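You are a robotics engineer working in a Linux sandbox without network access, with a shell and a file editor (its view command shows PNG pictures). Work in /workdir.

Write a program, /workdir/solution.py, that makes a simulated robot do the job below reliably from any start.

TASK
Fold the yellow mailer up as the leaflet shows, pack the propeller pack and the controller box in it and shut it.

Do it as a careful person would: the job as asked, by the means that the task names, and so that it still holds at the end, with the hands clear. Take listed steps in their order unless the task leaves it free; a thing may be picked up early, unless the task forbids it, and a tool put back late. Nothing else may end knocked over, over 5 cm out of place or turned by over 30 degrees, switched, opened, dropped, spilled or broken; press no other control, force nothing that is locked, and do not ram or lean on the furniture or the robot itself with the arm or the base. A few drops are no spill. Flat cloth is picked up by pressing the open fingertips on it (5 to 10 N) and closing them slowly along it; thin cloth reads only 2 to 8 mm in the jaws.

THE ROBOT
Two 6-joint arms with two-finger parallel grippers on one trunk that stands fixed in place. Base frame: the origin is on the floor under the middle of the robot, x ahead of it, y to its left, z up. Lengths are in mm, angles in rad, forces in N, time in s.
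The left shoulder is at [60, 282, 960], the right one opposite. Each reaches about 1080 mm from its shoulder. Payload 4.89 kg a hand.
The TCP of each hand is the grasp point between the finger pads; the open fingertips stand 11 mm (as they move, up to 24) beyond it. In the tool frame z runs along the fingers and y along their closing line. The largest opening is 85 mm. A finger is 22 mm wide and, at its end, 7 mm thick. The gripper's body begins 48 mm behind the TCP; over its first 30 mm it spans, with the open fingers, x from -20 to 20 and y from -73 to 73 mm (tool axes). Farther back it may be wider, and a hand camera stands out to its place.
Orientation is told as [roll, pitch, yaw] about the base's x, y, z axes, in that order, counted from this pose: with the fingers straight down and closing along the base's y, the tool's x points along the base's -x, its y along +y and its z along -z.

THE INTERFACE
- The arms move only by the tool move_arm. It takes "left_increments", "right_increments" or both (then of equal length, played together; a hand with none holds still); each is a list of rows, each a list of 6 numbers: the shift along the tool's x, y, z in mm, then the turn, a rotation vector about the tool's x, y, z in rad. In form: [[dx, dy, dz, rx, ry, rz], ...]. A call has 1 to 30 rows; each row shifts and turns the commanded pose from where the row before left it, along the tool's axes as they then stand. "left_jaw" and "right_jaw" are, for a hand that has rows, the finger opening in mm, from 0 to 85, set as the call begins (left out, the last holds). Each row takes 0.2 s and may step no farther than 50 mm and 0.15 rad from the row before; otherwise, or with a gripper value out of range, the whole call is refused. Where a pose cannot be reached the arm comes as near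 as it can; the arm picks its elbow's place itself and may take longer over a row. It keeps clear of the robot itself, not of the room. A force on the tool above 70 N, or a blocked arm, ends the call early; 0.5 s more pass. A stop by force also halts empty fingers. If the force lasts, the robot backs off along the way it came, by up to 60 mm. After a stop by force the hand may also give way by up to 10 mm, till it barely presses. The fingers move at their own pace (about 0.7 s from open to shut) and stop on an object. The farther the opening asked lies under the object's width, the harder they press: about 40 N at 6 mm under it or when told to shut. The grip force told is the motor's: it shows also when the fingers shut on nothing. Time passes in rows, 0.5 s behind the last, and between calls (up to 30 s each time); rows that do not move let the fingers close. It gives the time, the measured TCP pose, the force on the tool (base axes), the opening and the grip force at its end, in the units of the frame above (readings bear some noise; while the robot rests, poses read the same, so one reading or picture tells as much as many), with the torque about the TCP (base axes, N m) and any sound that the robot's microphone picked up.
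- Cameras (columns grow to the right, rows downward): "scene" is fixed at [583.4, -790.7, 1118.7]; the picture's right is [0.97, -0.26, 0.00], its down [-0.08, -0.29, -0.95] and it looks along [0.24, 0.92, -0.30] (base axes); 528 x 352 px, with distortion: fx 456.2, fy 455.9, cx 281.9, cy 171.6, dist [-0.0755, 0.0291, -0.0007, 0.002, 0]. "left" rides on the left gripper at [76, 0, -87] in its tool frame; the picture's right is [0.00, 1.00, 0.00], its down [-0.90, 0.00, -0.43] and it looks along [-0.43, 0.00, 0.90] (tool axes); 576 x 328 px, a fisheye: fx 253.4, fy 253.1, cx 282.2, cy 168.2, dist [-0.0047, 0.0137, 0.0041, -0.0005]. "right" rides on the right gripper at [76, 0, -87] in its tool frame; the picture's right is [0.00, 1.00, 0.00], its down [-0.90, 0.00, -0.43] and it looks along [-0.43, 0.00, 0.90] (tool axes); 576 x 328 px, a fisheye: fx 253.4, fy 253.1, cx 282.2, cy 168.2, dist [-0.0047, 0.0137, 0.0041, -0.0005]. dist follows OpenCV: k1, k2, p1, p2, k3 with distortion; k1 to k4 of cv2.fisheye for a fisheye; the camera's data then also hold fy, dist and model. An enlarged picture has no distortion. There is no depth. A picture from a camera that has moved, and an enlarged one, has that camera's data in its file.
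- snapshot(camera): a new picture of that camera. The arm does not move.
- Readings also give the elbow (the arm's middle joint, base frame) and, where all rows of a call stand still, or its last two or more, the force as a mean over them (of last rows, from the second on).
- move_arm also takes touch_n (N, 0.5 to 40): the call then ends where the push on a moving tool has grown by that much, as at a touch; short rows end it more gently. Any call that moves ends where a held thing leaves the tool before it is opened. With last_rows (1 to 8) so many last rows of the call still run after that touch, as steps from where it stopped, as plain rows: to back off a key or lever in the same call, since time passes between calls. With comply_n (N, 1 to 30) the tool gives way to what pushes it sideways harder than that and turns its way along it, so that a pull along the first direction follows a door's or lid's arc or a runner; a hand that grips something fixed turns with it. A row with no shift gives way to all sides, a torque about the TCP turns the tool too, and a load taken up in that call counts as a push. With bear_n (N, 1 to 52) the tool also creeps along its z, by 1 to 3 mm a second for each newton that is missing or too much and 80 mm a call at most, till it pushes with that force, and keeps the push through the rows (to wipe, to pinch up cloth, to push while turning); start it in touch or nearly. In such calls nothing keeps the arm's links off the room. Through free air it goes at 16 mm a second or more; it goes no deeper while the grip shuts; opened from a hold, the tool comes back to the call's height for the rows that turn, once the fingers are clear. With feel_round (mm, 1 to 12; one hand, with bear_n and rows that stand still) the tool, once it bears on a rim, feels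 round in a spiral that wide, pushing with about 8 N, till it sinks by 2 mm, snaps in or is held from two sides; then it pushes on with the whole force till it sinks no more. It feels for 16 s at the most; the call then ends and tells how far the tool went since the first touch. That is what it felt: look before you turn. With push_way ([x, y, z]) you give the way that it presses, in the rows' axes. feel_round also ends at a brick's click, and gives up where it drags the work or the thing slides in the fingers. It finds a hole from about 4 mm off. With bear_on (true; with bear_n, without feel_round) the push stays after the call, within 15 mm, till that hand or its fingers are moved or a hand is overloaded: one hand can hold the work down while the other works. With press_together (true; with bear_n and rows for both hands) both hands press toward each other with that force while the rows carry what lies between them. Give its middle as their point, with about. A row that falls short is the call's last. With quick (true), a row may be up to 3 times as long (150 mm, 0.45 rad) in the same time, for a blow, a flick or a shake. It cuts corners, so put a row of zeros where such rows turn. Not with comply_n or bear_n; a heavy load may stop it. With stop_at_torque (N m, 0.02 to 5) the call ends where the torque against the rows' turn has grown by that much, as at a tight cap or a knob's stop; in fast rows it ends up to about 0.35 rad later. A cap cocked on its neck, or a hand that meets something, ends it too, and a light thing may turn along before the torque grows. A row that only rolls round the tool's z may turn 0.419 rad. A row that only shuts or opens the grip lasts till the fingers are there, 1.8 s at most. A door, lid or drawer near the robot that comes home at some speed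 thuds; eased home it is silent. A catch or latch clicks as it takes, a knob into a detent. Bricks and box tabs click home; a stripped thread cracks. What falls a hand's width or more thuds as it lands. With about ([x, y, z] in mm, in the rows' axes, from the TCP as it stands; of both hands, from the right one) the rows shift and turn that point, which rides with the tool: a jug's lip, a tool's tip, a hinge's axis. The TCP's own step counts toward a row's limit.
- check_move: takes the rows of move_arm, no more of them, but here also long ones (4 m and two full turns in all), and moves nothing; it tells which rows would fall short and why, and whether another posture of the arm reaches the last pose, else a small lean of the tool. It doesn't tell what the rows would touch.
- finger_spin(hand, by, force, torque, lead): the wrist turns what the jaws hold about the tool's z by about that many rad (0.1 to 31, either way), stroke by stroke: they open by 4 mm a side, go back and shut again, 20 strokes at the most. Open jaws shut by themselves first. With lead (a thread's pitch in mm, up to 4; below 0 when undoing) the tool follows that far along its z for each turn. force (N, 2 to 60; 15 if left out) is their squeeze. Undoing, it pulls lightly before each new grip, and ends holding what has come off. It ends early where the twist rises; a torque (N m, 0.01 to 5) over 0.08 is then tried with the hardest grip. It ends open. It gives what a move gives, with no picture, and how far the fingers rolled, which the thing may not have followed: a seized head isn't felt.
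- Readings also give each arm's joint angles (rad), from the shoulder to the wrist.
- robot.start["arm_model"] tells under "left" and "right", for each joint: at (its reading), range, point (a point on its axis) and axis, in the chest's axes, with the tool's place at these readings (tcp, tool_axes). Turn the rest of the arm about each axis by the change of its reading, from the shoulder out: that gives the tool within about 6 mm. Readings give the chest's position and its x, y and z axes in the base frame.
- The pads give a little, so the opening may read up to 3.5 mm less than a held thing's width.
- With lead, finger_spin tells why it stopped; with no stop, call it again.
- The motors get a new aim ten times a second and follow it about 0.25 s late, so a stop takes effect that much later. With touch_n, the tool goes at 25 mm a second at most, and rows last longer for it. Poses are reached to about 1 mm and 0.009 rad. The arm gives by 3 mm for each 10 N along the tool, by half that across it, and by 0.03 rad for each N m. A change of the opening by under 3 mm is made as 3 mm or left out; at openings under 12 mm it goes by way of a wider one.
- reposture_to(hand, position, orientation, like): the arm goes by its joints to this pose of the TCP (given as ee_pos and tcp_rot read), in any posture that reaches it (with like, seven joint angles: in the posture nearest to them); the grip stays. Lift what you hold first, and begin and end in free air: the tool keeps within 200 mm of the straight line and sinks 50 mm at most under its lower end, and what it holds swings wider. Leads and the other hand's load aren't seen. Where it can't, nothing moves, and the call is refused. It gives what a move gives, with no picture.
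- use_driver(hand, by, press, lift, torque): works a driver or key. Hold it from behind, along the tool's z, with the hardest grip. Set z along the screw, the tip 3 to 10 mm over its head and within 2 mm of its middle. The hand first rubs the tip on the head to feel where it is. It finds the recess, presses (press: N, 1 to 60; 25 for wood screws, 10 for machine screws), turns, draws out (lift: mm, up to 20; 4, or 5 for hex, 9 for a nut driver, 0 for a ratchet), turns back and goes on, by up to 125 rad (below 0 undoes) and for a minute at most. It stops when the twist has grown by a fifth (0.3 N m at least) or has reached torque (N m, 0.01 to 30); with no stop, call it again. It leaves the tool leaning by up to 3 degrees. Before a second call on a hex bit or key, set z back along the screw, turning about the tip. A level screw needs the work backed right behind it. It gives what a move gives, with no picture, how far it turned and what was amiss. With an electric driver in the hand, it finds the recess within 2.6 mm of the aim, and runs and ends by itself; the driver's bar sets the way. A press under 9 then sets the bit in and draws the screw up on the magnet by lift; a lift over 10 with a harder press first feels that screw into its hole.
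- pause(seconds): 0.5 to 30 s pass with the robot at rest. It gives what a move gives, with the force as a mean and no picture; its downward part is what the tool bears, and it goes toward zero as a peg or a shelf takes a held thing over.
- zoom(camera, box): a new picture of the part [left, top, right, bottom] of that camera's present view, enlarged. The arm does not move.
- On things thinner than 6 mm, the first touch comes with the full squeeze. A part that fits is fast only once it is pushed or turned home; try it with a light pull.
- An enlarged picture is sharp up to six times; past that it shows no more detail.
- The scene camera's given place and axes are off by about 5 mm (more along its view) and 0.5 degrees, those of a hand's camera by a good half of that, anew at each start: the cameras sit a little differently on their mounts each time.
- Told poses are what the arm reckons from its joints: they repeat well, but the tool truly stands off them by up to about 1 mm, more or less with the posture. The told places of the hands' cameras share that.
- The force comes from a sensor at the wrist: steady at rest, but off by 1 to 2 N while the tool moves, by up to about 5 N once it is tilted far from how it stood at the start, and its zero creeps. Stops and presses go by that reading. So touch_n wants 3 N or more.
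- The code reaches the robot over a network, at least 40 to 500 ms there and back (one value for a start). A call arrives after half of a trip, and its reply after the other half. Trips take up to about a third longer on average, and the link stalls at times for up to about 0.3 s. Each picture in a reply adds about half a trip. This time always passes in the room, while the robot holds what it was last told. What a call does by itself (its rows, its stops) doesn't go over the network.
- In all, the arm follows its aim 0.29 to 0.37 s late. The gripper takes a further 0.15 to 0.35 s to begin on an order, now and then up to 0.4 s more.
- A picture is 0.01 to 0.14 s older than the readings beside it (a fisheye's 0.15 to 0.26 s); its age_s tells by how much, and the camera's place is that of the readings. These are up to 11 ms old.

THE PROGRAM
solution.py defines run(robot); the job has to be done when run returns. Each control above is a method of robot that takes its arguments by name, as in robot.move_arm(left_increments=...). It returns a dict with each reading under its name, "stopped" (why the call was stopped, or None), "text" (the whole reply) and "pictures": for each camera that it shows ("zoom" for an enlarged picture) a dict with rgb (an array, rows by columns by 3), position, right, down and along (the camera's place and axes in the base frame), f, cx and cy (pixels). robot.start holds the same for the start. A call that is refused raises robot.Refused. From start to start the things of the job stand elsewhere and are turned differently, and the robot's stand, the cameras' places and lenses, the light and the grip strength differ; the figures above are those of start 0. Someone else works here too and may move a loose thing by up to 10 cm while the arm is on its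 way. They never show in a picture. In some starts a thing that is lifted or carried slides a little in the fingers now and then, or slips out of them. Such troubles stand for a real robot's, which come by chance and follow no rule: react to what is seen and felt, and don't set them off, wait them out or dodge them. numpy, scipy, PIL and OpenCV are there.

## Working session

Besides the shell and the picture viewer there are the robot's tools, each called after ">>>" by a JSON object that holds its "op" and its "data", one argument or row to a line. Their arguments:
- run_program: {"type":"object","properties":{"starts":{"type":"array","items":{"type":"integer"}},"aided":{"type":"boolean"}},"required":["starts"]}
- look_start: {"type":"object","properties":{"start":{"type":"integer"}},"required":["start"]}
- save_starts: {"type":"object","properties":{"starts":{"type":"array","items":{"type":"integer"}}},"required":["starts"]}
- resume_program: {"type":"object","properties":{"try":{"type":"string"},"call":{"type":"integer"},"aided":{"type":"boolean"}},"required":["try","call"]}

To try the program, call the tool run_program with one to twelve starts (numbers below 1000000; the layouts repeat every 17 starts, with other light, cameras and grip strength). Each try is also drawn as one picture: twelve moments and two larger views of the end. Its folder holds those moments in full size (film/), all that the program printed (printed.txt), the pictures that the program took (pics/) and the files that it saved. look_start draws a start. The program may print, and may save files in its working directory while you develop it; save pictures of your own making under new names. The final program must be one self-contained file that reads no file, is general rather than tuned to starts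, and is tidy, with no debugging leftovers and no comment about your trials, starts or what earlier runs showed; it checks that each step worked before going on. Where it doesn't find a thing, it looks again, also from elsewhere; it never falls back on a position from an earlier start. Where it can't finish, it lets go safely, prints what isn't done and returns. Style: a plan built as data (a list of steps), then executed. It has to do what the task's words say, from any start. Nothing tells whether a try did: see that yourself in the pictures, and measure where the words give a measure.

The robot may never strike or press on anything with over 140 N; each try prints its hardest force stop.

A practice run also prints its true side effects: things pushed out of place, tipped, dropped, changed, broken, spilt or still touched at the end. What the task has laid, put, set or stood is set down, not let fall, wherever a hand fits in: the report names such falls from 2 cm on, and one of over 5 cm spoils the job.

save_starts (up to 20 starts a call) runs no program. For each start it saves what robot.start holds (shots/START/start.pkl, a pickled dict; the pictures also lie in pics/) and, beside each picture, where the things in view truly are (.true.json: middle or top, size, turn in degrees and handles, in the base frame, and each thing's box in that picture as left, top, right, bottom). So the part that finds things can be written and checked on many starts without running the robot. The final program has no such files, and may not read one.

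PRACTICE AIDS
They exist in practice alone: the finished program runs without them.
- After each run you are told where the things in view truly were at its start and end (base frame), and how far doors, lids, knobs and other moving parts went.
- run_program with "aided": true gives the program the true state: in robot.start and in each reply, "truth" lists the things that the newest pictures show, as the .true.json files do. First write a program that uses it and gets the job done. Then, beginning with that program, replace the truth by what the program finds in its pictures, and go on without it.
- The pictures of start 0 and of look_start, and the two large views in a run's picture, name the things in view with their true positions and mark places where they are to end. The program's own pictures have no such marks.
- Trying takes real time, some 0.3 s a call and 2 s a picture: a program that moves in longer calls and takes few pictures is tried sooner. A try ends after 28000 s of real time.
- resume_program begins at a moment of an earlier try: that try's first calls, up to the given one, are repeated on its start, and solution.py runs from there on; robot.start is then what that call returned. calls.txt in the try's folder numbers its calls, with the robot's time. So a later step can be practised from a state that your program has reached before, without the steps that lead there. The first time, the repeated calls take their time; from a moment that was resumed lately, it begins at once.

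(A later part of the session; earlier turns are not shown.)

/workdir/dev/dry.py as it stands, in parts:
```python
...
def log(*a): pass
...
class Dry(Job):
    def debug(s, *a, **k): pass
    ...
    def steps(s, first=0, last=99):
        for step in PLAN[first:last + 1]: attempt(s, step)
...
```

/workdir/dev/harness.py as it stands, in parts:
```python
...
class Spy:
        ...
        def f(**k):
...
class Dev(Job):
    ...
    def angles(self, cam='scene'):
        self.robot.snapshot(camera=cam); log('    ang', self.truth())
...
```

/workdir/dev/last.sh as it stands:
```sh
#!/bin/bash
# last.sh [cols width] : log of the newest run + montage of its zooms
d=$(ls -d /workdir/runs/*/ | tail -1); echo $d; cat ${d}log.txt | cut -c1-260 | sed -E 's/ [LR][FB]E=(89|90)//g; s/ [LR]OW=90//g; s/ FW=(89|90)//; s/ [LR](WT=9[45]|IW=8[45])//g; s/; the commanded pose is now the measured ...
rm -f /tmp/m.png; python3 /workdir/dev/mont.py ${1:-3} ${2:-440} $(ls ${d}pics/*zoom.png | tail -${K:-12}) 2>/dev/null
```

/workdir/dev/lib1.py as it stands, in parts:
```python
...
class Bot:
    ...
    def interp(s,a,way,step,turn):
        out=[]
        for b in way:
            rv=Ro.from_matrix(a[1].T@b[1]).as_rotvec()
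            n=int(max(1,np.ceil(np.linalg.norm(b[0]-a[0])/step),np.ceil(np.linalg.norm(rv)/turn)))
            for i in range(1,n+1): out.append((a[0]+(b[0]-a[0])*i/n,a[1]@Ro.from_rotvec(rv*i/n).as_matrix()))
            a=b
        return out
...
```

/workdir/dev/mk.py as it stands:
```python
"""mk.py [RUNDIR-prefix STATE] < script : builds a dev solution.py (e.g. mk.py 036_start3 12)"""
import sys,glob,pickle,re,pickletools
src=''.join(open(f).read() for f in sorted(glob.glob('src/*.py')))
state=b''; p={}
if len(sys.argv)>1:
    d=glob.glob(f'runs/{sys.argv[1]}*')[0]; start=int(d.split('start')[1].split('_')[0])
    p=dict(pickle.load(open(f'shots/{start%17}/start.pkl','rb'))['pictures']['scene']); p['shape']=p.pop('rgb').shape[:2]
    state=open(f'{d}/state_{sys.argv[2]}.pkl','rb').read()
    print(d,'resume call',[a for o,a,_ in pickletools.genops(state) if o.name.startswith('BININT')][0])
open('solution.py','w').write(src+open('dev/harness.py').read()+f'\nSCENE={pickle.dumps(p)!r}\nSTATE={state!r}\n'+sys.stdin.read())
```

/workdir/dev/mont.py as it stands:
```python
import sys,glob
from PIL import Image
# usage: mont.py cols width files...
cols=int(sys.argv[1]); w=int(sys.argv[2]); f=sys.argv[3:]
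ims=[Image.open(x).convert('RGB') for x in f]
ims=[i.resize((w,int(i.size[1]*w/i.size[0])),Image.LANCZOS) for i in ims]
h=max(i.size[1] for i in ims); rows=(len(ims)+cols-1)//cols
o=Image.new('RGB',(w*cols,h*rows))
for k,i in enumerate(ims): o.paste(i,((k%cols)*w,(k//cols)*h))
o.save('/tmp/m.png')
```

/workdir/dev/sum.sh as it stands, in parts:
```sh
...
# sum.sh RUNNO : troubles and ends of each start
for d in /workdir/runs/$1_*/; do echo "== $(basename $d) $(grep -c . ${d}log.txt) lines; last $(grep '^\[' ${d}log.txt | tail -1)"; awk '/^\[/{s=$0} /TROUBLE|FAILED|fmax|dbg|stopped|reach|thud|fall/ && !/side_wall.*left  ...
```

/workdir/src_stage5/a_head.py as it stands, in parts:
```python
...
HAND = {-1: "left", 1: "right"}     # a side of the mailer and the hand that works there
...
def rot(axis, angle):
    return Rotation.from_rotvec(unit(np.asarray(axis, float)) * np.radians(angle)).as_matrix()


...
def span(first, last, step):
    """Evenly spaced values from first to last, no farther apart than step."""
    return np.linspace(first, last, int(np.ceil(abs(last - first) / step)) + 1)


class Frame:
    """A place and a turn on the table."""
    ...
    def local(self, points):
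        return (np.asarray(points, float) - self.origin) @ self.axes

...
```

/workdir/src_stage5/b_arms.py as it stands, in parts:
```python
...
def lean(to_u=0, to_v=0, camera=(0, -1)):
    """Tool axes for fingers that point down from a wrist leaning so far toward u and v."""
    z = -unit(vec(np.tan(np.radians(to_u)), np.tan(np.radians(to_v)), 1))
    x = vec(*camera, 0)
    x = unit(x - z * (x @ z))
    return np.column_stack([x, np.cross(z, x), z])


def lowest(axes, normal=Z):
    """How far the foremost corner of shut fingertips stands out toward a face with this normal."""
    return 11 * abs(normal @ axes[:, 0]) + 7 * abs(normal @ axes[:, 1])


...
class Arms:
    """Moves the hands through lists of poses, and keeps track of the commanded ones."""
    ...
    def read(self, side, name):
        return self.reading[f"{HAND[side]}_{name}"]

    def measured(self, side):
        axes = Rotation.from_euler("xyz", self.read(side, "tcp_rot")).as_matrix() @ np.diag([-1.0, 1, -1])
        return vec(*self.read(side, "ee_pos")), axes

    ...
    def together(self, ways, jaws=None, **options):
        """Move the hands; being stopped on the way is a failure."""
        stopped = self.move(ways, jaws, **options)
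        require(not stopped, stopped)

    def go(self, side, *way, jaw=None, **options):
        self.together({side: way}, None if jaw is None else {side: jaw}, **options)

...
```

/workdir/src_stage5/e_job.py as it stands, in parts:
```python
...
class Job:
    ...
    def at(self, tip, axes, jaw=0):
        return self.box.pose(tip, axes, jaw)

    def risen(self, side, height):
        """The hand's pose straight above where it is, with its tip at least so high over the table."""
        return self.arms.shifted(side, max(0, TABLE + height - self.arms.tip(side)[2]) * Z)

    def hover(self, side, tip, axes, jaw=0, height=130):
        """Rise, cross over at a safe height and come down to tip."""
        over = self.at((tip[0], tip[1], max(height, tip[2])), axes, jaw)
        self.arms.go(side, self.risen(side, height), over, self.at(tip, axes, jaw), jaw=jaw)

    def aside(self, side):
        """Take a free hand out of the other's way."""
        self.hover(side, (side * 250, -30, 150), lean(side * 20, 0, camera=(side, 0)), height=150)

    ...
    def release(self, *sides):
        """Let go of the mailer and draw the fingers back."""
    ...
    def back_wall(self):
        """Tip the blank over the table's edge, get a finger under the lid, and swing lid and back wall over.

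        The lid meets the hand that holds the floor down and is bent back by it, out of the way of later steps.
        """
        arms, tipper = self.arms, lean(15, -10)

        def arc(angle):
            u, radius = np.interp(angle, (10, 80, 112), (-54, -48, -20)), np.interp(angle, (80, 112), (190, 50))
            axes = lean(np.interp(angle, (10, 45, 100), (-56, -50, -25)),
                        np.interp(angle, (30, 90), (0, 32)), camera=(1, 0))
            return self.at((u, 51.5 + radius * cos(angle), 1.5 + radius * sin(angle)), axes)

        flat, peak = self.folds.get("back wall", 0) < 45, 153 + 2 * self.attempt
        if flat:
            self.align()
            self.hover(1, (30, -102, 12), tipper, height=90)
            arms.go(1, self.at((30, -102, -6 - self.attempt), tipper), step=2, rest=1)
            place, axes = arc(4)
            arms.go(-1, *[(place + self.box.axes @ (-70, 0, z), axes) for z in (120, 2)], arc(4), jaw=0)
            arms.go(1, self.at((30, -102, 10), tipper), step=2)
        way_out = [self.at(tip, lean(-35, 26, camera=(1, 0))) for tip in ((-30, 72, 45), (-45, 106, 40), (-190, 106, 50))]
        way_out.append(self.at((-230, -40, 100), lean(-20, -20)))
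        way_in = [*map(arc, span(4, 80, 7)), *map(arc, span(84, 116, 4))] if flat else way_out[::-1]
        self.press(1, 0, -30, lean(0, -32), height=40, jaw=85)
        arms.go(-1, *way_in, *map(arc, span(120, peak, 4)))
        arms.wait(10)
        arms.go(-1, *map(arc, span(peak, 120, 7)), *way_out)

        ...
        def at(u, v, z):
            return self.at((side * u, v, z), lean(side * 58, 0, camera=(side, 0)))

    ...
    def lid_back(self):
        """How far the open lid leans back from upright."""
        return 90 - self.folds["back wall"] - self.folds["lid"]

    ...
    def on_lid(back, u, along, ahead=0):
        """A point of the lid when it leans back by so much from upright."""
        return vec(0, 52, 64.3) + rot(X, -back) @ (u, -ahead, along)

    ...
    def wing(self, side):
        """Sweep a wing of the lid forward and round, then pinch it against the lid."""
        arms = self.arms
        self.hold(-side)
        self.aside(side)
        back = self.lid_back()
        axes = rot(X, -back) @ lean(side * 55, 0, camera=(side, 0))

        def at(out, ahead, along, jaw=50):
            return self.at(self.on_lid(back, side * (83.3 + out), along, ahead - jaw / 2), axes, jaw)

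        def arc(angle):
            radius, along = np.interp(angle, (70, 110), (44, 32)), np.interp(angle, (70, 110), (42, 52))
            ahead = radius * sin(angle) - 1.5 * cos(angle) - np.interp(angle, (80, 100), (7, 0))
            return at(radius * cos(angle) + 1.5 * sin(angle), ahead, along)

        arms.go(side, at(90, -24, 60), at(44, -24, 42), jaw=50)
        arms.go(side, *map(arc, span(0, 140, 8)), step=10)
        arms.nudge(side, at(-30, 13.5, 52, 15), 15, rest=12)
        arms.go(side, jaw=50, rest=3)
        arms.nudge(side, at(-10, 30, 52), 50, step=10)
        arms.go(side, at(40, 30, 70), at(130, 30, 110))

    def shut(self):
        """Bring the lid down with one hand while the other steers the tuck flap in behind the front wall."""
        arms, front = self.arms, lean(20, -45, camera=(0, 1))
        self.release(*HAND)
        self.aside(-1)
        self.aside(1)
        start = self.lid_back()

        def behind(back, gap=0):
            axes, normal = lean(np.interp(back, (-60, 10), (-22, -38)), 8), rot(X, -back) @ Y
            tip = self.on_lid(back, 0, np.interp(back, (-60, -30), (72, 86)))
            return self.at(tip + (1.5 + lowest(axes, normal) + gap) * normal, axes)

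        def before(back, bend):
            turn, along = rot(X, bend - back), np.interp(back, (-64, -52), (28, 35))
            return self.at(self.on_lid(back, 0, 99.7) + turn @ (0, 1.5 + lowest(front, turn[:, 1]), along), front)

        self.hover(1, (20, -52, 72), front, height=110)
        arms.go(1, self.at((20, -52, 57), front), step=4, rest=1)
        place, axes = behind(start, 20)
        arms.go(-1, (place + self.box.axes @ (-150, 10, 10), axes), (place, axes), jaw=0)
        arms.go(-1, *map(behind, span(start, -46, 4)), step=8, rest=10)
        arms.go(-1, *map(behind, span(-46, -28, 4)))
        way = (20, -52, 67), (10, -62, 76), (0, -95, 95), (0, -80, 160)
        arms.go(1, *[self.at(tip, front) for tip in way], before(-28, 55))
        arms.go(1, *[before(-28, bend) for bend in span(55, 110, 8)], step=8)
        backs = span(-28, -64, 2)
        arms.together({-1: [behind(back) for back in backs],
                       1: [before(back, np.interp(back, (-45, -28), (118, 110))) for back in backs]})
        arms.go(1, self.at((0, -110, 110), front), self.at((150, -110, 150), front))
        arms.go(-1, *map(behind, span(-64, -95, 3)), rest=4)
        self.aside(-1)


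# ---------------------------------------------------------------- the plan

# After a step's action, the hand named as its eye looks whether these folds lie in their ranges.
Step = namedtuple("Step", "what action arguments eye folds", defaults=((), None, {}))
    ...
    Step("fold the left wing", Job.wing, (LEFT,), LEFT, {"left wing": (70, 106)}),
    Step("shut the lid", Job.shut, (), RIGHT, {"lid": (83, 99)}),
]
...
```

```bash
cd /workdir; dev/last.sh 4 400 | sed -E 's/ [LR](WT=9[3-5]|IW=8[4-7])//g; s/ LW=8. RW=8.//; s/array//g'
```

```text
/workdir/runs/050_start13/
[23] @316 shut
    dbg LID=-23 RW=87 box [685.0, 40.0] -91.0 tilt 0 err [ 4.4 -2.9  0.5] [([-127.1,  -54.2,  269.7]), ([ 25.4, -56.2,  45.8])]
    dbg LID=-23 RW=87 box [685.0, 40.0] -91.0 tilt 0 err [ 4.4 -2.9  0.5] [([-127.1,  -54.2,  269.7]), ([ 25.6, -56.1,  46. ])]
    dbg LID=-23 TF=87 box [685.0, 40.0] -91.0 tilt 0 err [ 4.4 -2.9  0.5] [([-127. ,  -54.2,  269.7]), ([ 55.4, -57.1, 108.9])]
    dbg LID=-23 RW=87 box [685.0, 40.0] -91.0 tilt 0 err [ 4.4 -2.9  0.5] [([-250.7,  -29.7,  150.2]), ([ 19. , -51.9,  67.5])]
    dbg LID=-23 TF=87 box [685.0, 40.0] -91.0 tilt 0 err [ 4.4 -2.9  0.5] [([ -1.4, 119.1, 129.2]), ([ 19. , -52.3,  67.2])]
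    dbg LID=40 TF=87 box [686.0, 40.0] -91.0 tilt 0 err [ 3.4 -2.9  0.5] [([ -0.5,   4.3, 126.5]), ([ 19.1, -53. ,  66.5])]
    dbg LID=22 TF=87 box [686.0, 40.0] -91.0 tilt 0 err [ 3.4 -2.9  0.5] [([ -0.8,  23.3, 146.7]), ([ 19.1, -53. ,  66.4])]
    dbg LID=22 TF=87 box [685.0, 40.0] -91.0 tilt 0 err [ 4.4 -2.9  0.5] [([ -0.5,  24.3, 146.2]), ([  0.7, -27.3, 166.9])]
    dbg LID=24 TF=116 box [686.0, 40.0] -91.0 tilt 0 err [ 3.4 -2.9  0.5] [([ -0.6,  24.2, 146.2]), ([  0.3, -21.3, 129. ])]
    dbg LID=27 TF=118 box [686.0, 40.0] -91.0 tilt 0 err [ 3.4 -2.9  0.5] [([ -0.4,  19.1, 143.1]), ([  0.5, -25. , 123.1])]
[1.7, 2.0, 0.9] [0.3, 0.0, 2.2]
    dbg LID=28 TF=124 box [682.0, 41.0] -89.0 tilt 0 err [ 7.4 -3.9 -1.5] [([ -1.3,  13.9, 139.1]), ([  0.1, -30.9, 114.4])]
[5.3, 3.9, 7.1] [0.5, -0.2, 2.4]
    dbg LID=36 TF=127 box [682.0, 41.0] -89.0 tilt 0 err [ 7.4 -3.9 -1.5] [([ -0.4,   6.3, 129.9]), ([  0. , -35.5, 104.7])]
[2.9, 3.0, 2.2] [-0.9, 0.9, 1.9]
    dbg LID=43 TF=130 box [682.0, 41.0] -89.0 tilt 0 err [ 7.4 -3.9 -1.5] [([ -0.4,   0.9, 121.8]), ([  0.3, -39.2,  95. ])]
[1.2, 1.8, 2.6] [-1.0, -1.2, 1.7]
    dbg LID=48 TF=130 box [682.0, 41.0] -89.0 tilt 0 err [ 7.4 -3.9 -1.5] [([ -1.1,  -2.4, 114.2]), ([ -0. , -42.4,  87.7])]
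[1.6, 1.2, 4.1] [-1.1, 0.5, 0.9]
    dbg LID=54 TF=130 box [682.0, 41.0] -89.0 tilt 0 err [ 7.4 -3.9 -1.5] [([ -0.6,  -5.5, 106.7]), ([  0.4, -44.9,  80.2])]
[1.0, 2.1, 6.0] [-1.0, 0.1, -0.5]
    dbg LID=57 TF=131 box [682.0, 41.0] -89.0 tilt 0 err [ 7.4 -3.9 -1.5] [([ -0.6,  -6.9, 104. ]), ([  0.3, -45.7,  78.4])]
[1.8, 1.6, 6.1] [-1.4, -0.4, -1.1]
    dbg LID=58 TF=108 box [682.0, 41.0] -89.0 tilt 0 err [ 7.4 -3.9 -1.5] [([ -0.4,  -7.4, 102.8]), ([ 149.8, -110.5,  148. ])]
    dbg LID=92 TF=88 box [682.0, 41.0] -89.0 tilt 0 err [ 7.4 -3.9 -1.5] [([ -0.2, -17.8,  66. ]), ([ 149.5, -109.9,  148.2])]
    #361 saw BW=93 LID=90 | LID=92 box [682.0, 41.0] -89.0 tilt 0 err [ 1.5  1.5 -0.6]
[24] @361 end
```

View /tmp/m.png

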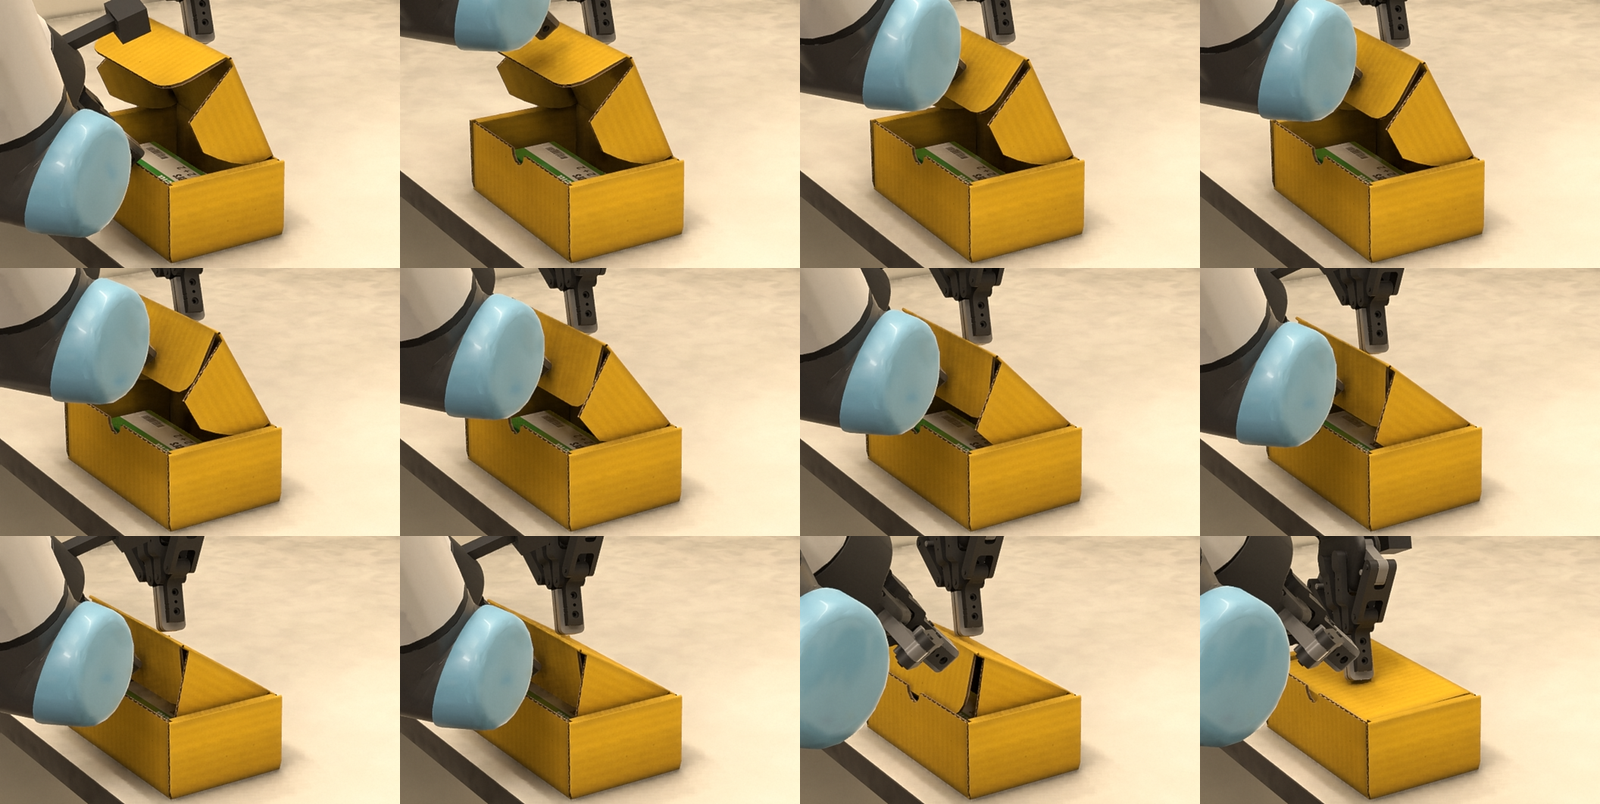

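```bash
cd /workdir; for s in 5 9 13 10 11 14; do echo "== $s"; awk '/^\[7\]/{p=0} /^\[3\]/{p=1} p' runs/049_start$s/log.txt | grep "found blank" | tail -1| cut -c1-120;  awk '/^\[8\]/{p=1} /^\[9\]/{p=0} p' runs/049_start$s/log.txt | grep saw | cut -c1-140; awk '/^\[8\]/{p=1} /^\[9\]/{p=0} p' runs/049_start$s/detail.txt | grep -E "back_wall|press" | sed 's/ w[0-9.]*//g' | cut -c1-100 | head -9 | tail -7; done
```

```text
== 5
    found blank [669.2  42.1] 271 err [-0.8  0.1  0.2] 6 views
    #50 saw BW=80 LID=-12 | BW=81 LBE=-5 LID=-16 RBE=-5 box [660.0, 40.0] -89.0 tilt 0 err [-0.5  0.9 -0.3]
    #59 saw BW=79 LID=-12 | BW=81 LBE=-5 LID=-16 RBE=-5 box [660.0, 41.0] -89.0 tilt 0 err [-0.8 -0.3 -0.4]
    #69 saw BW=86 LID=-17 | LBE=-26 LID=-21 RBE=-26 box [661.0, 40.0] -90.0 tilt 0 err [-1.1  0.9  0.3]
  #39 86.1 back_wall:761 L FL [2.2, -0.3, -1.0] FR [-0.8, 1.2, 3.4]
  #40 88.4 back_wall:762 R FL [2.6, 0.0, -0.5] FR [0.2, 0.1, -0.1]
  #42 92.5 press:528 R FL [3.3, 0.5, -1.1] FR [-3.9, -4.1, 28.1]
  #43 99.3 back_wall:767 L FL [10.5, -3.4, 16.3] FR [-3.8, -3.8, 27.4]
  #44 100.2 back_wall:767 L FL [9.5, -2.9, 18.6] FR [-3.3, -3.6, 27.2]
  #46 118.0 back_wall:769 L FL [0.0, 0.3, 0.0] FR [-2.0, -1.4, 28.0]
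  #61 153.1 press:528 R FL [0.0, 0.2, 0.8] FR [-4.5, -4.0, 28.1]
== 9
    found blank [670.   38.4] 272 err [-1.  -0.6  0. ] 6 views
    #62 saw BW=79 LID=-12 | BW=80 LID=-15 box [659.0, 37.0] -89.0 tilt 0 err [-1.5  1.6  0.4]
    #71 saw BW=78 LID=-11 | BW=80 LID=-15 box [659.0, 37.0] -89.0 tilt 0 err [-2.2  1.5  0.3]
    #81 saw BW=86 LID=-16 | LBE=-27 LID=-20 RBE=-27 box [659.0, 37.0] -90.0 tilt 0 err [-1.   1.7  0.9]
  #51 111.1 back_wall:761 L FL [-0.8, -3.2, -0.9] FR [-1.1, -0.4, 3.8]
  #52 113.5 back_wall:762 R FL [-0.5, -2.9, -0.8] FR [-0.4, 0.2, -1.1]
  #54 117.7 press:528 R FL [-0.8, -2.5, -1.2] FR [-1.0, -2.5, 29.5]
  #55 124.5 back_wall:767 L FL [5.9, 2.1, 15.6] FR [-1.1, -2.3, 28.3]
  #56 125.5 back_wall:767 L FL [5.3, 2.0, 18.7] FR [-1.3, -2.1, 28.6]
  #58 143.2 back_wall:769 L FL [-0.2, -3.1, 0.0] FR [-3.0, -1.0, 29.6]
  #73 178.2 press:528 R FL [0.0, -1.5, -0.2] FR [-4.4, -3.9, 31.4]
== 13
    found blank [669.6  41.5] 270 err [ 0.6 -0.5  0.1] 6 views
    #50 saw BW=81 LID=-13 | BW=83 LBE=-10 LID=-17 RBE=-10 box [662.0, 41.0] -90.0 tilt 0 err [1.3 0.5 0.3]
    #59 saw BW=80 LID=-12 | BW=82 LBE=-10 LID=-17 RBE=-10 box [662.0, 41.0] -90.0 tilt 0 err [0.6 0.3 0.2]
    #69 saw BW=87 LID=-18 | LBE=-26 LID=-22 RBE=-26 box [662.0, 41.0] -90.0 tilt 0 err [ 2.  -0.1 -0. ]
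  #39 83.2 back_wall:761 L FL [1.5, 1.5, 1.3] FR [-0.4, 1.1, 3.9]
  #40 85.6 back_wall:762 R FL [1.2, 1.5, 0.7] FR [0.2, -0.3, -0.2]
  #42 89.7 press:528 R FL [2.1, 1.5, 0.7] FR [-2.8, -5.3, 29.4]
  #43 96.4 back_wall:767 L FL [7.9, 1.6, 17.3] FR [-3.2, -5.3, 28.4]
  #44 97.4 back_wall:767 L FL [7.4, 3.3, 18.7] FR [-2.6, -5.2, 28.0]
  #46 115.0 back_wall:769 L FL [1.3, -1.4, 0.6] FR [-0.8, -2.7, 29.1]
  #61 150.1 press:528 R FL [1.6, -1.1, 0.2] FR [-2.8, -4.9, 27.0]
== 10
    found blank [668.7  40. ] 270 err [-0.3  0.  -0.2] 6 views
    #69 saw BW=82 LID=-13 | BW=85 LBE=-16 LID=-18 RBE=-16 box [667.0, 37.0] -92.0 tilt 0 err [-0.5  1.5  0.6]
  #57 129.5 back_wall:759 R FL [-0.8, 0.4, 1.5] FR [-0.3, -0.6, 2.6]
  #58 133.9 back_wall:761 L FL [-0.3, 2.4, -1.5] FR [-2.6, -1.2, 1.4]
  #59 136.3 back_wall:762 R FL [-2.6, 1.5, -2.5] FR [-0.6, -0.3, -0.9]
  #61 140.6 press:528 R FL [-1.6, 1.2, -2.2] FR [-2.4, -7.1, 26.0]
  #62 147.4 back_wall:767 L FL [13.0, 0.3, 13.2] FR [-2.7, -6.8, 24.9]
  #63 148.4 back_wall:767 L FL [11.5, 0.0, 15.5] FR [-3.3, -7.0, 25.5]
  #65 166.2 back_wall:769 L FL [-1.0, -0.4, 1.3] FR [-2.6, -3.6, 25.6]
== 11
    found blank [668.8  40.9] 271 err [-1.2 -0.1 -0.1] 6 views
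    #62 saw BW=83 LID=-14 | BW=85 LBE=-17 LID=-18 RBE=-17 box [667.0, 37.0] -91.0 tilt 0 err [-1.1  0.8  0.3]
  #50 109.2 back_wall:759 R FL [0.6, -0.1, -0.5] FR [-0.7, 0.6, 4.0]
  #51 113.7 back_wall:761 L FL [1.6, 2.7, -0.2] FR [-2.2, -0.3, 2.8]
  #52 116.1 back_wall:762 R FL [-0.5, 1.1, -1.0] FR [-0.3, 0.4, 0.2]
  #54 120.4 press:528 R FL [-0.5, 1.5, -1.2] FR [-2.9, -6.6, 25.6]
  #55 127.3 back_wall:767 L FL [12.9, 0.5, 13.7] FR [-2.8, -5.9, 25.3]
  #56 128.4 back_wall:767 L FL [9.7, 0.7, 16.1] FR [-2.8, -5.8, 24.7]
  #58 146.3 back_wall:769 L FL [1.2, 0.0, 0.5] FR [-2.7, -2.4, 24.9]
== 14
    found blank [668.   39.8] 270 err [-2.  -0.2 -0.3] 6 views
    #57 saw BW=82 LID=-13 | BW=84 LBE=-13 LID=-17 RBE=-13 box [666.0, 41.0] -90.0 tilt 0 err [-1.6  0.2 -0.2]
  #45 94.8 back_wall:759 R FL [0.6, -0.1, -0.2] FR [0.0, -0.1, 3.8]
  #46 99.1 back_wall:761 L FL [2.4, 1.4, -1.7] FR [-0.8, 1.4, 3.8]
  #47 101.3 back_wall:762 R FL [2.3, 1.6, -2.0] FR [-0.5, -0.7, -0.4]
  #49 105.2 press:528 R FL [2.7, 1.8, -2.4] FR [-2.5, -3.4, 28.7]
  #50 111.8 back_wall:767 L FL [12.9, -0.9, 12.3] FR [-3.0, -3.2, 28.1]
  #51 112.7 back_wall:767 L FL [12.7, -0.5, 15.3] FR [-2.6, -3.2, 28.1]
  #53 130.2 back_wall:769 L FL [1.1, -0.1, -0.1] FR [-3.1, -3.4, 29.5]
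```

```bash
cd /workdir
python3 - <<'E'
p='src/e_job.py'; s=open(p).read()
def rep(a,b):
    global s
    assert s.count(a)==1,(a,s.count(a)); s=s.replace(a,b)
rep("153 + 2 * self.attempt","155 + self.attempt")
rep("at(-30, 13.5, 52, 15), 15, rest=12)","at(-30, 10.5, 52, 12), 12, rest=12)")
a=s.index("    def shut(self):"); b=s.index("# ---------------------------------------------------------------- the plan")
s=s[:a]+'''    def shut(self):
        """Bring the lid down with one hand while the other steers the tuck flap in behind the front wall."""
        arms, front = self.arms, lean(20, -45, camera=(0, 1))
        self.release(*HAND)
        self.aside(-1)
        self.aside(1)
        start = self.lid_back()
        halfway = min(start, -30)

        def behind(back, gap=0):
            axes, normal = lean(np.interp(back, (-60, 10), (-22, -38)), 8), rot(X, -back) @ Y
            tip = self.on_lid(back, 0, np.interp(back, (-60, -30), (72, 86)))
            return self.at(tip + (1.5 + lowest(axes, normal) + gap) * normal, axes)

        def before(back, bend):
            turn, along = rot(X, bend - back), np.interp(back, (-72, -52), (19, 35))
            return self.at(self.on_lid(back, 0, 99.7) + turn @ (0, 1.5 + lowest(front, turn[:, 1]), along), front)

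        place, axes = behind(start, 20)
        arms.go(-1, (place + self.box.axes @ (-150, 10, 10), axes), (place, axes), jaw=0)
        if start > halfway:     # the lid's crease is stiff at first, and the mailer has to be held against it
            self.hover(1, (20, -52, 72), front, height=110)
            arms.go(1, self.at((20, -52, 57), front), step=4, rest=1)
            arms.go(-1, *map(behind, span(start, -46, 4)), step=8, rest=10)
            arms.go(-1, *map(behind, span(-46, halfway, 4)))
            arms.go(1, *[self.at(tip, front) for tip in ((20, -52, 67), (10, -62, 76), (0, -95, 95))])
        arms.go(1, self.at((0, -90, 165), front), before(halfway, 50))
        arms.go(1, *[before(halfway, bend) for bend in span(50, 110, 8)], step=8)
        backs = span(halfway, -72, 2)
        bends = np.interp(backs, (-72, -60, -45, -30), (110, 118, 118, 110))
        arms.together({-1: list(map(behind, backs)), 1: list(map(before, backs, bends))}, step=8)
        arms.go(1, self.at((0, -110, 110), front), self.at((150, -110, 150), front))
        arms.go(-1, *map(behind, span(-72, -95, 3)), rest=4)
        self.aside(-1)


'''+s[b:]
rep('''RIGHT, {"lid": (83, 99)})''','''RIGHT, {"lid": (83, 99), "tuck flap": (75, 105)})''')
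open(p,'w').write(s)
E
python3 dev/dry.py <<'E'
def script(j):
    j.folds={'back wall':91,'lid':-22,'front wall':90}; j.steps(20,23); j.folds.update(lid=50); j.steps(23,23)
E
python3 dev/mk.py 049_start13 21 <<'E'
def script(j):
    j.steps(21,22)
    import inspect as I
    m=Arms.move
    def move(s,ways,jaws=None,**k):
        inshut=any(f.function=='shut' for f in I.stack()[1:4])
        if inshut and len(ways)==2:
            for i in range(0,22,4):
                r=m(s,{h:w[i:i+4] for h,w in ways.items()},jaws,**k); j.debug(0.13); log(s.read(-1,'force'),s.read(1,'force'))
            return r
        return m(s,ways,jaws,**k)
    Arms.move=move
    j.steps(23,23)
E
```

```text
edge 600 y 40
 rows 635
edge 650 y 40
 rows 635
runs/049_start13 resume call 285
```

```bash
cd /workdir; python3 - <<'E'
p='src/e_job.py'; s=open(p).read()
def rep(a,b):
    global s
    assert s.count(a)==1,(a,s.count(a)); s=s.replace(a,b)
rep("""        arms.go(1, self.at((0, -90, 165), front), before(halfway, 50))
""","""        arms.go(-1, behind(halfway), step=8)
        arms.go(1, self.at((0, -90, 165), front), before(halfway, 50))
""")
rep("1: list(map(before, backs, bends))}, step=8)","1: list(map(before, backs, bends))})")
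open(p,'w').write(s)
E
python3 dev/mk.py 049_start13 21 <<'E'
def script(j):
    j.steps(21,22)
    import inspect as I
    m=Arms.move
    def move(s,ways,jaws=None,**k):
        inshut=any(f.function=='shut' for f in I.stack()[1:4])
        if inshut and len(ways)==2:
            for i in range(0,22,4):
                r=m(s,{h:w[i:i+4] for h,w in ways.items()},jaws,**k); j.debug(0.13); log(s.read(-1,'force'),s.read(1,'force'))
            return r
        return m(s,ways,jaws,**k)
    Arms.move=move
    j.steps(23,23)
E
```

```text
runs/049_start13 resume call 285
```

>>> {"op": "resume_program", "data": {
  "try": "049_start13",
  "call": 285,
  "aided": true
}}

```text
start 13: the program ran to its end; ended at 849 s after 66 calls; force stops 0; side effects: none; picture: runs/051_start13/film.png
truly, at the start (base frame, mm): yellow mailer middle [755.0, 24.0, 752.0], turned -87.0 degrees; propeller pack middle [701.0, 290.0, 758.0], turned -156.0 degrees; yellow mailer inside top [759.0, 24.0, 753.0], turned -87.0 degrees; controller box middle [881.0, -240.0, 759.0], turned 103.0 degrees; yellow mailer left inner wall middle [745.0, 212.0, 752.0], turned to -0.0 degrees (shut 90.0, open 0.0); yellow mailer left front ear middle [668.0, 127.0, 752.0], turned to -0.0 degrees (shut 90.0, open 0.0); yellow mailer left wall top middle [747.0, 178.0, 752.0], turned to -0.0 degrees (shut 90.0, open 0.0); yellow mailer right front ear middle [680.0, -88.0, 752.0], turned to -0.0 degrees (shut 90.0, open 0.0); yellow mailer left outer wall middle [749.0, 144.0, 752.0], turned to 0.0 degrees (shut 90.0, open 0.0); yellow mailer right inner wall middle [766.0, -165.0, 752.0], turned to -0.0 degrees (shut 90.0, open 0.0); yellow mailer right wall top middle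 [764.0, -131.0, 752.0], turned to -0.0 degrees (shut 90.0, open 0.0); yellow mailer right outer wall middle [762.0, -96.0, 752.0], turned to 0.0 degrees (shut 90.0, open 0.0); yellow mailer front wall middle [673.0, 19.0, 752.0], turned to -0.0 degrees (shut 90.0, open 0.0); yellow mailer left back ear middle [831.0, 136.0, 752.0], turned to -0.0 degrees (shut 90.0, open 0.0)
truly, at the end (base frame, mm): yellow mailer middle [683.0, 41.0, 751.0], turned -90.0 degrees; propeller pack middle [680.0, 44.0, 779.0], turned 90.0 degrees; yellow mailer inside top [687.0, 41.0, 753.0], turned -90.0 degrees; controller box middle [690.0, 40.0, 762.0], turned -179.0 degrees; yellow mailer left wall top middle [683.0, 126.0, 814.0], turned to 93.4 degrees (shut 90.0, open 0.0); yellow mailer left lid wing middle [678.0, 118.0, 810.0], turned to 88.6 degrees (shut 90.0, open 0.0); yellow mailer left outer wall middle [683.0, 129.0, 783.0], turned to 89.6 degrees (shut 90.0, open 0.0); yellow mailer left inner wall middle [683.0, 122.0, 783.0], turned to 85.9 degrees (shut 90.0, open 0.0); yellow mailer right wall top middle [684.0, -44.0, 814.0], turned to 91.9 degrees (shut 90.0, open 0.0); yellow mailer right lid wing middle [679.0, -36.0, 810.0], turned to 90.2 degrees (shut 90.0, open 0.0); yellow mailer lid middle [687.0, 41.0, 832.0], turned to 68.4 degrees (shut 90.0, open 0.0); yellow mailer tuck flap middle [637.0, 40.0, 821.0], turned to 104.4 degrees (shut 90.0, open 0.0); yellow mailer right outer wall middle [684.0, -48.0, 783.0], turned to 89.6 degrees (shut 90.0, open 0.0); yellow mailer right inner wall middle [684.0, -41.0, 784.0], turned to 87.5 degrees (shut 90.0, open 0.0); yellow mailer front wall middle [631.0, 40.0, 783.0], turned to 89.2 degrees (shut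 90.0, open 0.0); yellow mailer back wall middle [734.0, 41.0, 783.0], turned to 91.1 degrees (shut 90.0, open 0.0)
truly, parts that move: yellow mailer left inner wall turns from 90 (shut) to 0 (open) degrees: -0 at the start, -0 to 99.3 on the way, 85.9 at the end; yellow mailer left front ear turns from 90 (shut) to 0 (open) degrees: -0 at the start, -27.9 to 161 on the way, 89.4 at the end; yellow mailer left wall top turns from 90 (shut) to 0 (open) degrees: -0 at the start, -0 to 99.6 on the way, 93.4 at the end; yellow mailer right front ear turns from 90 (shut) to 0 (open) degrees: -0 at the start, -27.9 to 160.7 on the way, 89.4 at the end; yellow mailer left outer wall turns from 90 (shut) to 0 (open) degrees: 0 at the start, -0.3 to 90.4 on the way, 89.6 at the end; yellow mailer right inner wall turns from 90 (shut) to 0 (open) degrees: -0 at the start, -0 to 101.9 on the way, 87.5 at the end; yellow mailer right wall top turns from 90 (shut) to 0 (open) degrees: -0 at the start, -0 to 93.4 on the way, 91.9 at the end; yellow mailer right outer wall turns from 90 (shut) to 0 (open) degrees: 0 at the start, 0 to 90.4 on the way, 89.6 at the end
```

```bash
cd /workdir; dev/last.sh 4 400 | sed -E 's/ [LR](WT=9[3-5]|IW=8[4-7])//g; s/array//g'; grep -E " shut:" runs/051_start13/detail.txt | cut -c1-130 | sed 's/ w0.0//g'
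```

```text
/workdir/runs/051_start13/
[21] @285 wing 1
    #296 saw BW=93 LID=-26 FW=91 RW=86 | LID=-23 box [682.0, 42.0] -89.0 tilt 0 err [ 2.1  1.1 -1.5]
[22] @296 wing -1
    #316 saw BW=95 LID=-30 FW=91 LW=92 | LID=-23 RW=90 box [686.0, 39.0] -91.0 tilt 0 err [ 3.7 -1.8  0.7]
[23] @316 end
[23] @316 shut
    dbg LID=30 LW=87 RW=90 TF=123 box [683.0, 40.0] -91.0 tilt 0 err [ 6.7 -2.8  0.7] [([ -0.8,  13.2, 138.6]), ([  0.4, -29. , 118.2])]
[1.8, 2.0, 2.0] [0.0, 0.0, 1.7]
    dbg LID=38 LW=88 RW=90 TF=128 box [683.0, 40.0] -91.0 tilt 0 err [ 6.7 -2.8  0.7] [([ -0.4,   5.3, 129.5]), ([  0.1, -34.7, 104.9])]
[2.3, 0.9, 1.6] [-0.8, -0.4, 2.0]
    dbg LID=46 LW=88 RW=90 TF=129 box [684.0, 40.0] -90.0 tilt 0 err [ 5.7 -2.8 -0.3] [([ -1.2,  -1.1, 119. ]), ([  0.4, -40.6,  93. ])]
[0.9, 2.2, 3.0] [-0.5, -0.1, 2.7]
    dbg LID=53 LW=88 RW=90 TF=129 box [684.0, 41.0] -90.0 tilt 0 err [ 5.7 -3.8 -0.3] [([ -0.8,  -4.9, 109.5]), ([ -0.3, -44.2,  84.9])]
[0.8, 2.1, 6.5] [-1.6, -0.6, -0.1]
    dbg LID=62 LW=88 RW=90 TF=128 box [684.0, 41.0] -90.0 tilt 0 err [ 5.7 -3.8 -0.3] [([ -0.8, -10.9,  99.5]), ([  0.1, -49. ,  78.5])]
[1.2, 1.2, 5.3] [-1.1, -1.4, -0.6]
    dbg LID=66 LW=88 RW=90 TF=126 box [684.0, 41.0] -90.0 tilt 0 err [ 5.7 -3.8 -0.3] [([ -0.9, -12.9,  94.6]), ([  0.3, -51.7,  75.3])]
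[1.3, 1.4, 6.0] [-0.8, 0.1, -1.2]
    #350 saw BW=93 LID=68 FW=88 TF=100 | LID=68 LW=89 RW=90 TF=104 box [683.0, 41.0] -90.0 tilt 0 err [ 2.5  0.8 -0.3]
  TROUBLE the lid stands at 68 degrees
    dbg LID=68 LW=89 RW=90 TF=104 box [683.0, 41.0] -90.0 tilt 0 err [ 2.5  0.8 -0.3] [([-246.7,  -26.2,  149.5]), ([124.7, -46.6, 269.5])]
FAILED the lid stands at 68 degrees
  #322 797.4 shut:1008 L FL [0.9, 3.0, 0.6] FR [-0.5, -0.2, -0.8]
  #324 802.9 shut:1011 R FL [0.7, 2.6, 1.1] FR [-4.3, -0.9, 22.8]
  #325 809.7 shut:1012 L FL [1.6, 2.0, 2.8] FR [-4.3, -0.8, 22.5]
  #326 810.6 shut:1012 L FL [1.7, 1.8, 3.1] FR [-4.4, -0.8, 22.8]
  #327 812.4 shut:1013 L FL [1.4, 1.9, 0.4] FR [-4.6, -0.6, 23.0]
  #328 813.7 shut:1014 R FL [0.9, 2.3, 0.8] FR [1.2, -0.1, 1.1]
  #329 814.7 shut:1015 L FL [1.0, 2.5, 0.9] FR [0.9, -0.4, 0.5]
  #330 816.2 shut:1016 R FL [0.7, 2.1, 1.2] FR [0.4, -0.1, 1.0]
  #331 818.8 shut:1017 R FL [0.4, 2.8, 1.0] FR [0.1, 0.0, 4.0]
  #332 820.4 shut:1020 LR FL [1.8, 2.0, 2.0] FR [0.0, 0.0, 1.7]
  #334 822.1 shut:1020 LR FL [2.3, 0.9, 1.6] FR [-0.8, -0.4, 2.0]
  #336 823.8 shut:1020 LR FL [0.9, 2.2, 3.0] FR [-0.5, -0.1, 2.7]
  #338 825.5 shut:1020 LR FL [0.8, 2.1, 6.5] FR [-1.6, -0.6, -0.1]
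  #340 827.1 shut:1020 LR FL [1.2, 1.2, 5.3] FR [-1.1, -1.4, -0.6]
  #342 828.5 shut:1020 LR FL [1.3, 1.4, 6.0] FR [-0.8, 0.1, -1.2]
  #344 830.6 shut:1021 R FL [0.4, 2.8, 2.0] FR [1.2, -0.4, 1.2]
  #345 833.9 shut:1022 L FL [-0.3, 2.3, 5.1] FR [0.9, -0.1, 0.6]
```

View /tmp/m.png

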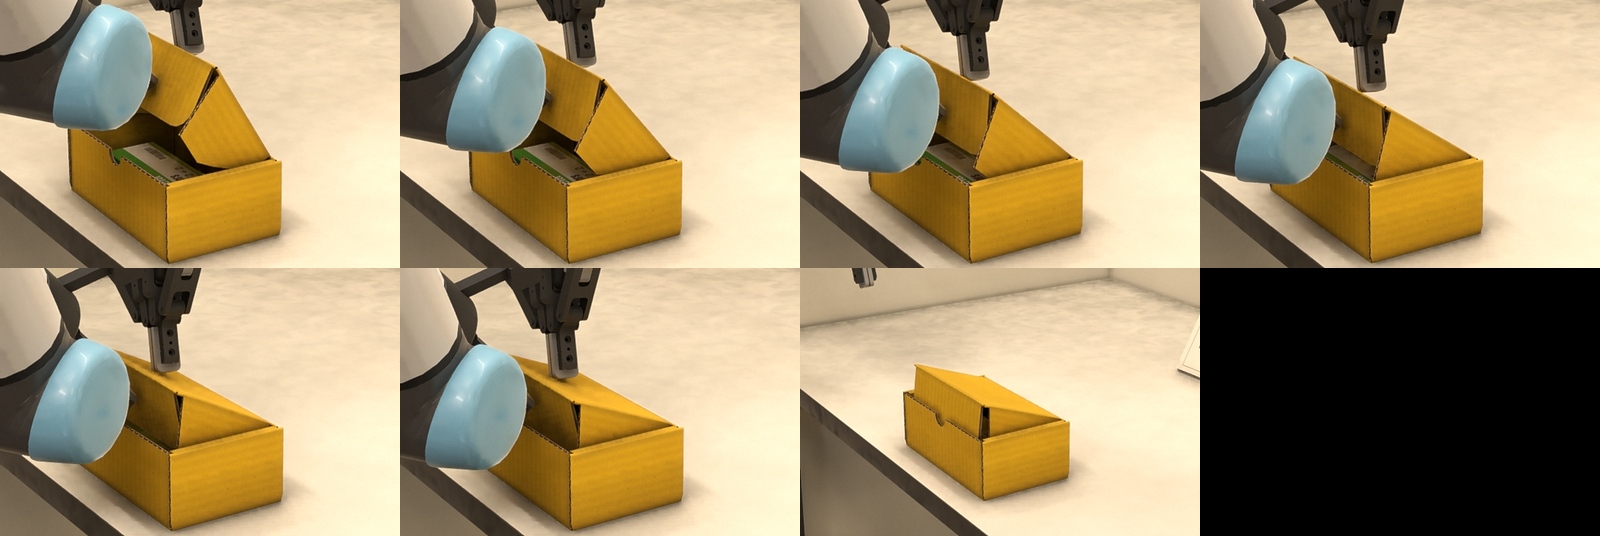

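```bash
cd /workdir; python3 dev/mk.py 051_start13 23 <<'E'
def script(j):
    j.robot.n=350; j.box=Frame(683,41,-90); j.arms.aim={s:j.arms.measured(s) for s in HAND}; j.holding=set(); j.arms.jaw={-1:0,1:0}
    axes=lean(-22,8)
    def behind(back, gap=0):
        normal = rot(X, -back) @ Y
        return j.at(j.on_lid(back, 0, 80) + (1.5 + lowest(axes, normal) + gap) * normal, axes)
    j.aside(1)
    j.arms.go(-1,j.risen(-1,150),behind(-69,30))
    for b in (-86,-89,-91,-93,-95,-97,-99):
        j.arms.go(-1,behind(-69),behind(-78),behind(b),step=6,rest=4); j.angles(); log(b,j.arms.read(-1,'force'),j.box.local(j.arms.tip(-1)))
        j.arms.go(-1,behind(-69,10),step=8,rest=5); j.angles()
E
```

```text
runs/051_start13 resume call 316
```

>>> {"op": "resume_program", "data": {
  "try": "051_start13",
  "call": 350,
  "aided": true
}}

```text
start 13: the program ran to its end; ended at 900 s after 30 calls; force stops 0; side effects: none; picture: runs/052_start13/film.png
truly, at the start (base frame, mm): yellow mailer middle [755.0, 24.0, 752.0], turned -87.0 degrees; propeller pack middle [701.0, 290.0, 758.0], turned -156.0 degrees; yellow mailer inside top [759.0, 24.0, 753.0], turned -87.0 degrees; controller box middle [881.0, -240.0, 759.0], turned 103.0 degrees; yellow mailer left inner wall middle [745.0, 212.0, 752.0], turned to -0.0 degrees (shut 90.0, open 0.0); yellow mailer left front ear middle [668.0, 127.0, 752.0], turned to -0.0 degrees (shut 90.0, open 0.0); yellow mailer left wall top middle [747.0, 178.0, 752.0], turned to -0.0 degrees (shut 90.0, open 0.0); yellow mailer right front ear middle [680.0, -88.0, 752.0], turned to -0.0 degrees (shut 90.0, open 0.0); yellow mailer left outer wall middle [749.0, 144.0, 752.0], turned to 0.0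 degrees (shut 90.0, open 0.0); yellow mailer right inner wall middle [766.0, -165.0, 752.0], turned to -0.0 degrees (shut 90.0, open 0.0); yellow mailer right wall top middle [764.0, -131.0, 752.0], turned to -0.0 degrees (shut 90.0, open 0.0); yellow mailer right outer wall middle [762.0, -96.0, 752.0], turned to 0.0 degrees (shut 90.0, open 0.0); yellow mailer front wall middle [673.0, 19.0, 752.0], turned to -0.0 degrees (shut 90.0, open 0.0); yellow mailer left back ear middle [831.0, 136.0, 752.0], turned to -0.0 degrees (shut 90.0, open 0.0)
truly, at the end (base frame, mm): yellow mailer middle [682.0, 41.0, 751.0], turned -90.0 degrees; propeller pack middle [679.0, 43.0, 779.0], turned 90.0 degrees; controller box middle [689.0, 40.0, 762.0], turned -179.0 degrees; yellow mailer lid middle [682.0, 41.0, 812.0], turned to 91.5 degrees (shut 90.0, open 0.0); yellow mailer left wall top middle [681.0, 126.0, 814.0], turned to 93.4 degrees (shut 90.0, open 0.0); yellow mailer tuck flap middle [633.0, 40.0, 782.0], turned to 88.1 degrees (shut 90.0, open 0.0); yellow mailer front wall middle [630.0, 40.0, 783.0], turned to 89.3 degrees (shut 90.0, open 0.0); yellow mailer left lid wing middle [683.0, 118.0, 789.0], turned to 89.0 degrees (shut 90.0, open 0.0); yellow mailer right wall top middle [683.0, -44.0, 814.0], turned to 91.9 degrees (shut 90.0, open 0.0); yellow mailer back wall middle [733.0, 41.0, 783.0], turned to 91.1 degrees (shut 90.0, open 0.0); yellow mailer left inner wall middle [681.0, 122.0, 783.0], turned to 85.9 degrees (shut 90.0, open 0.0); yellow mailer left outer wall middle [681.0, 129.0, 783.0], turned to 89.6 degrees (shut 90.0, open 0.0); yellow mailer right inner wall middle [683.0, -41.0, 784.0], turned to 87.5 degrees (shut 90.0, open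 0.0); yellow mailer right outer wall middle [683.0, -48.0, 783.0], turned to 89.6 degrees (shut 90.0, open 0.0); yellow mailer right back ear middle [711.0, -44.0, 781.0], turned to 89.5 degrees (shut 90.0, open 0.0); red plug middle [651.0, -503.0, 757.0], turned 0.0 degrees
truly, parts that move: yellow mailer left inner wall turns from 90 (shut) to 0 (open) degrees: -0 at the start, -0 to 85.9 on the way, 85.9 at the end; yellow mailer left front ear turns from 90 (shut) to 0 (open) degrees: -0 at the start, -0 to -0 on the way, -0 at the end; yellow mailer left wall top turns from 90 (shut) to 0 (open) degrees: -0 at the start, -0 to 93.5 on the way, 93.4 at the end; yellow mailer right front ear turns from 90 (shut) to 0 (open) degrees: -0 at the start, -0 to -0 on the way, -0 at the end; yellow mailer left outer wall turns from 90 (shut) to 0 (open) degrees: 0 at the start, 0 to 89.6 on the way, 89.6 at the end; yellow mailer right inner wall turns from 90 (shut) to 0 (open) degrees: -0 at the start, -0 to 87.5 on the way, 87.5 at the end; yellow mailer right wall top turns from 90 (shut) to 0 (open) degrees: -0 at the start, -0 to 91.9 on the way, 91.9 at the end; yellow mailer right outer wall turns from 90 (shut) to 0 (open) degrees: 0 at the start, 0 to 89.6 on the way, 89.6 at the end
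```

```bash
cd /workdir; sed -E 's/ [LR][FB]E=(89|90)//g; s/ [LR]OW=90//g; s/ [LR](WT=9[3-5]|IW=8[4-7])//g' runs/052_start13/log.txt | cut -c1-120; ls start0/pics
```

```text
    ang LID=84 LW=89 RW=90 TF=95 box [683.0, 41.0] -90.0 tilt 0 err [0. 0. 0.]
-86 [1.3, 1.8, 2.3] [ -0.1 -27.3  74.6]
    ang LID=72 LW=89 RW=90 TF=103 box [683.0, 41.0] -90.0 tilt 0 err [0. 0. 0.]
    ang LID=87 LW=89 RW=90 TF=93 box [682.0, 41.0] -90.0 tilt 0 err [1. 0. 0.]
-89 [0.4, 0.4, 3.6] [  0.5 -27.9  71.1]
    ang LID=74 LW=89 RW=90 TF=102 box [682.0, 41.0] -90.0 tilt 0 err [1. 0. 0.]
    ang LID=89 LW=89 RW=90 TF=91 box [682.0, 41.0] -90.0 tilt 0 err [1. 0. 0.]
-91 [1.8, 2.2, 2.9] [ -0.1 -28.2  69. ]
    ang LID=76 LW=89 RW=90 TF=101 box [682.0, 41.0] -90.0 tilt 0 err [1. 0. 0.]
    ang LID=90 LW=89 RW=90 TF=89 box [682.0, 41.0] -90.0 tilt 0 err [1. 0. 0.]
-93 [0.7, 0.8, 3.7] [ -0.1 -27.6  66.8]
    ang LID=90 LW=89 RW=90 TF=90 box [682.0, 41.0] -90.0 tilt 0 err [1. 0. 0.]
    ang LID=92 LW=89 RW=90 TF=88 box [682.0, 41.0] -90.0 tilt 0 err [1. 0. 0.]
-95 [0.9, 0.5, 6.2] [ -0.5 -28.1  65.1]
    ang LID=91 LW=89 RW=90 TF=88 box [682.0, 41.0] -90.0 tilt 0 err [1. 0. 0.]
    ang LID=92 LW=89 RW=90 TF=88 box [682.0, 41.0] -90.0 tilt 0 err [1. 0. 0.]
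-97 [-0.1, 3.0, 9.8] [ -0.5 -27.4  64.7]
    ang LID=91 LW=89 RW=90 TF=88 box [682.0, 41.0] -90.0 tilt 0 err [1. 0. 0.]
    ang LID=92 LW=89 RW=90 TF=88 box [682.0, 41.0] -90.0 tilt 0 err [1. 0. 0.]
-99 [-2.5, 2.0, 16.4] [ -0.  -27.3  64.6]
    ang LID=92 LW=89 RW=90 TF=88 box [682.0, 41.0] -90.0 tilt 0 err [1. 0. 0.]
000_left.json
000_left.png
000_right.json
000_right.png
000_scene.json
000_scene.png
```

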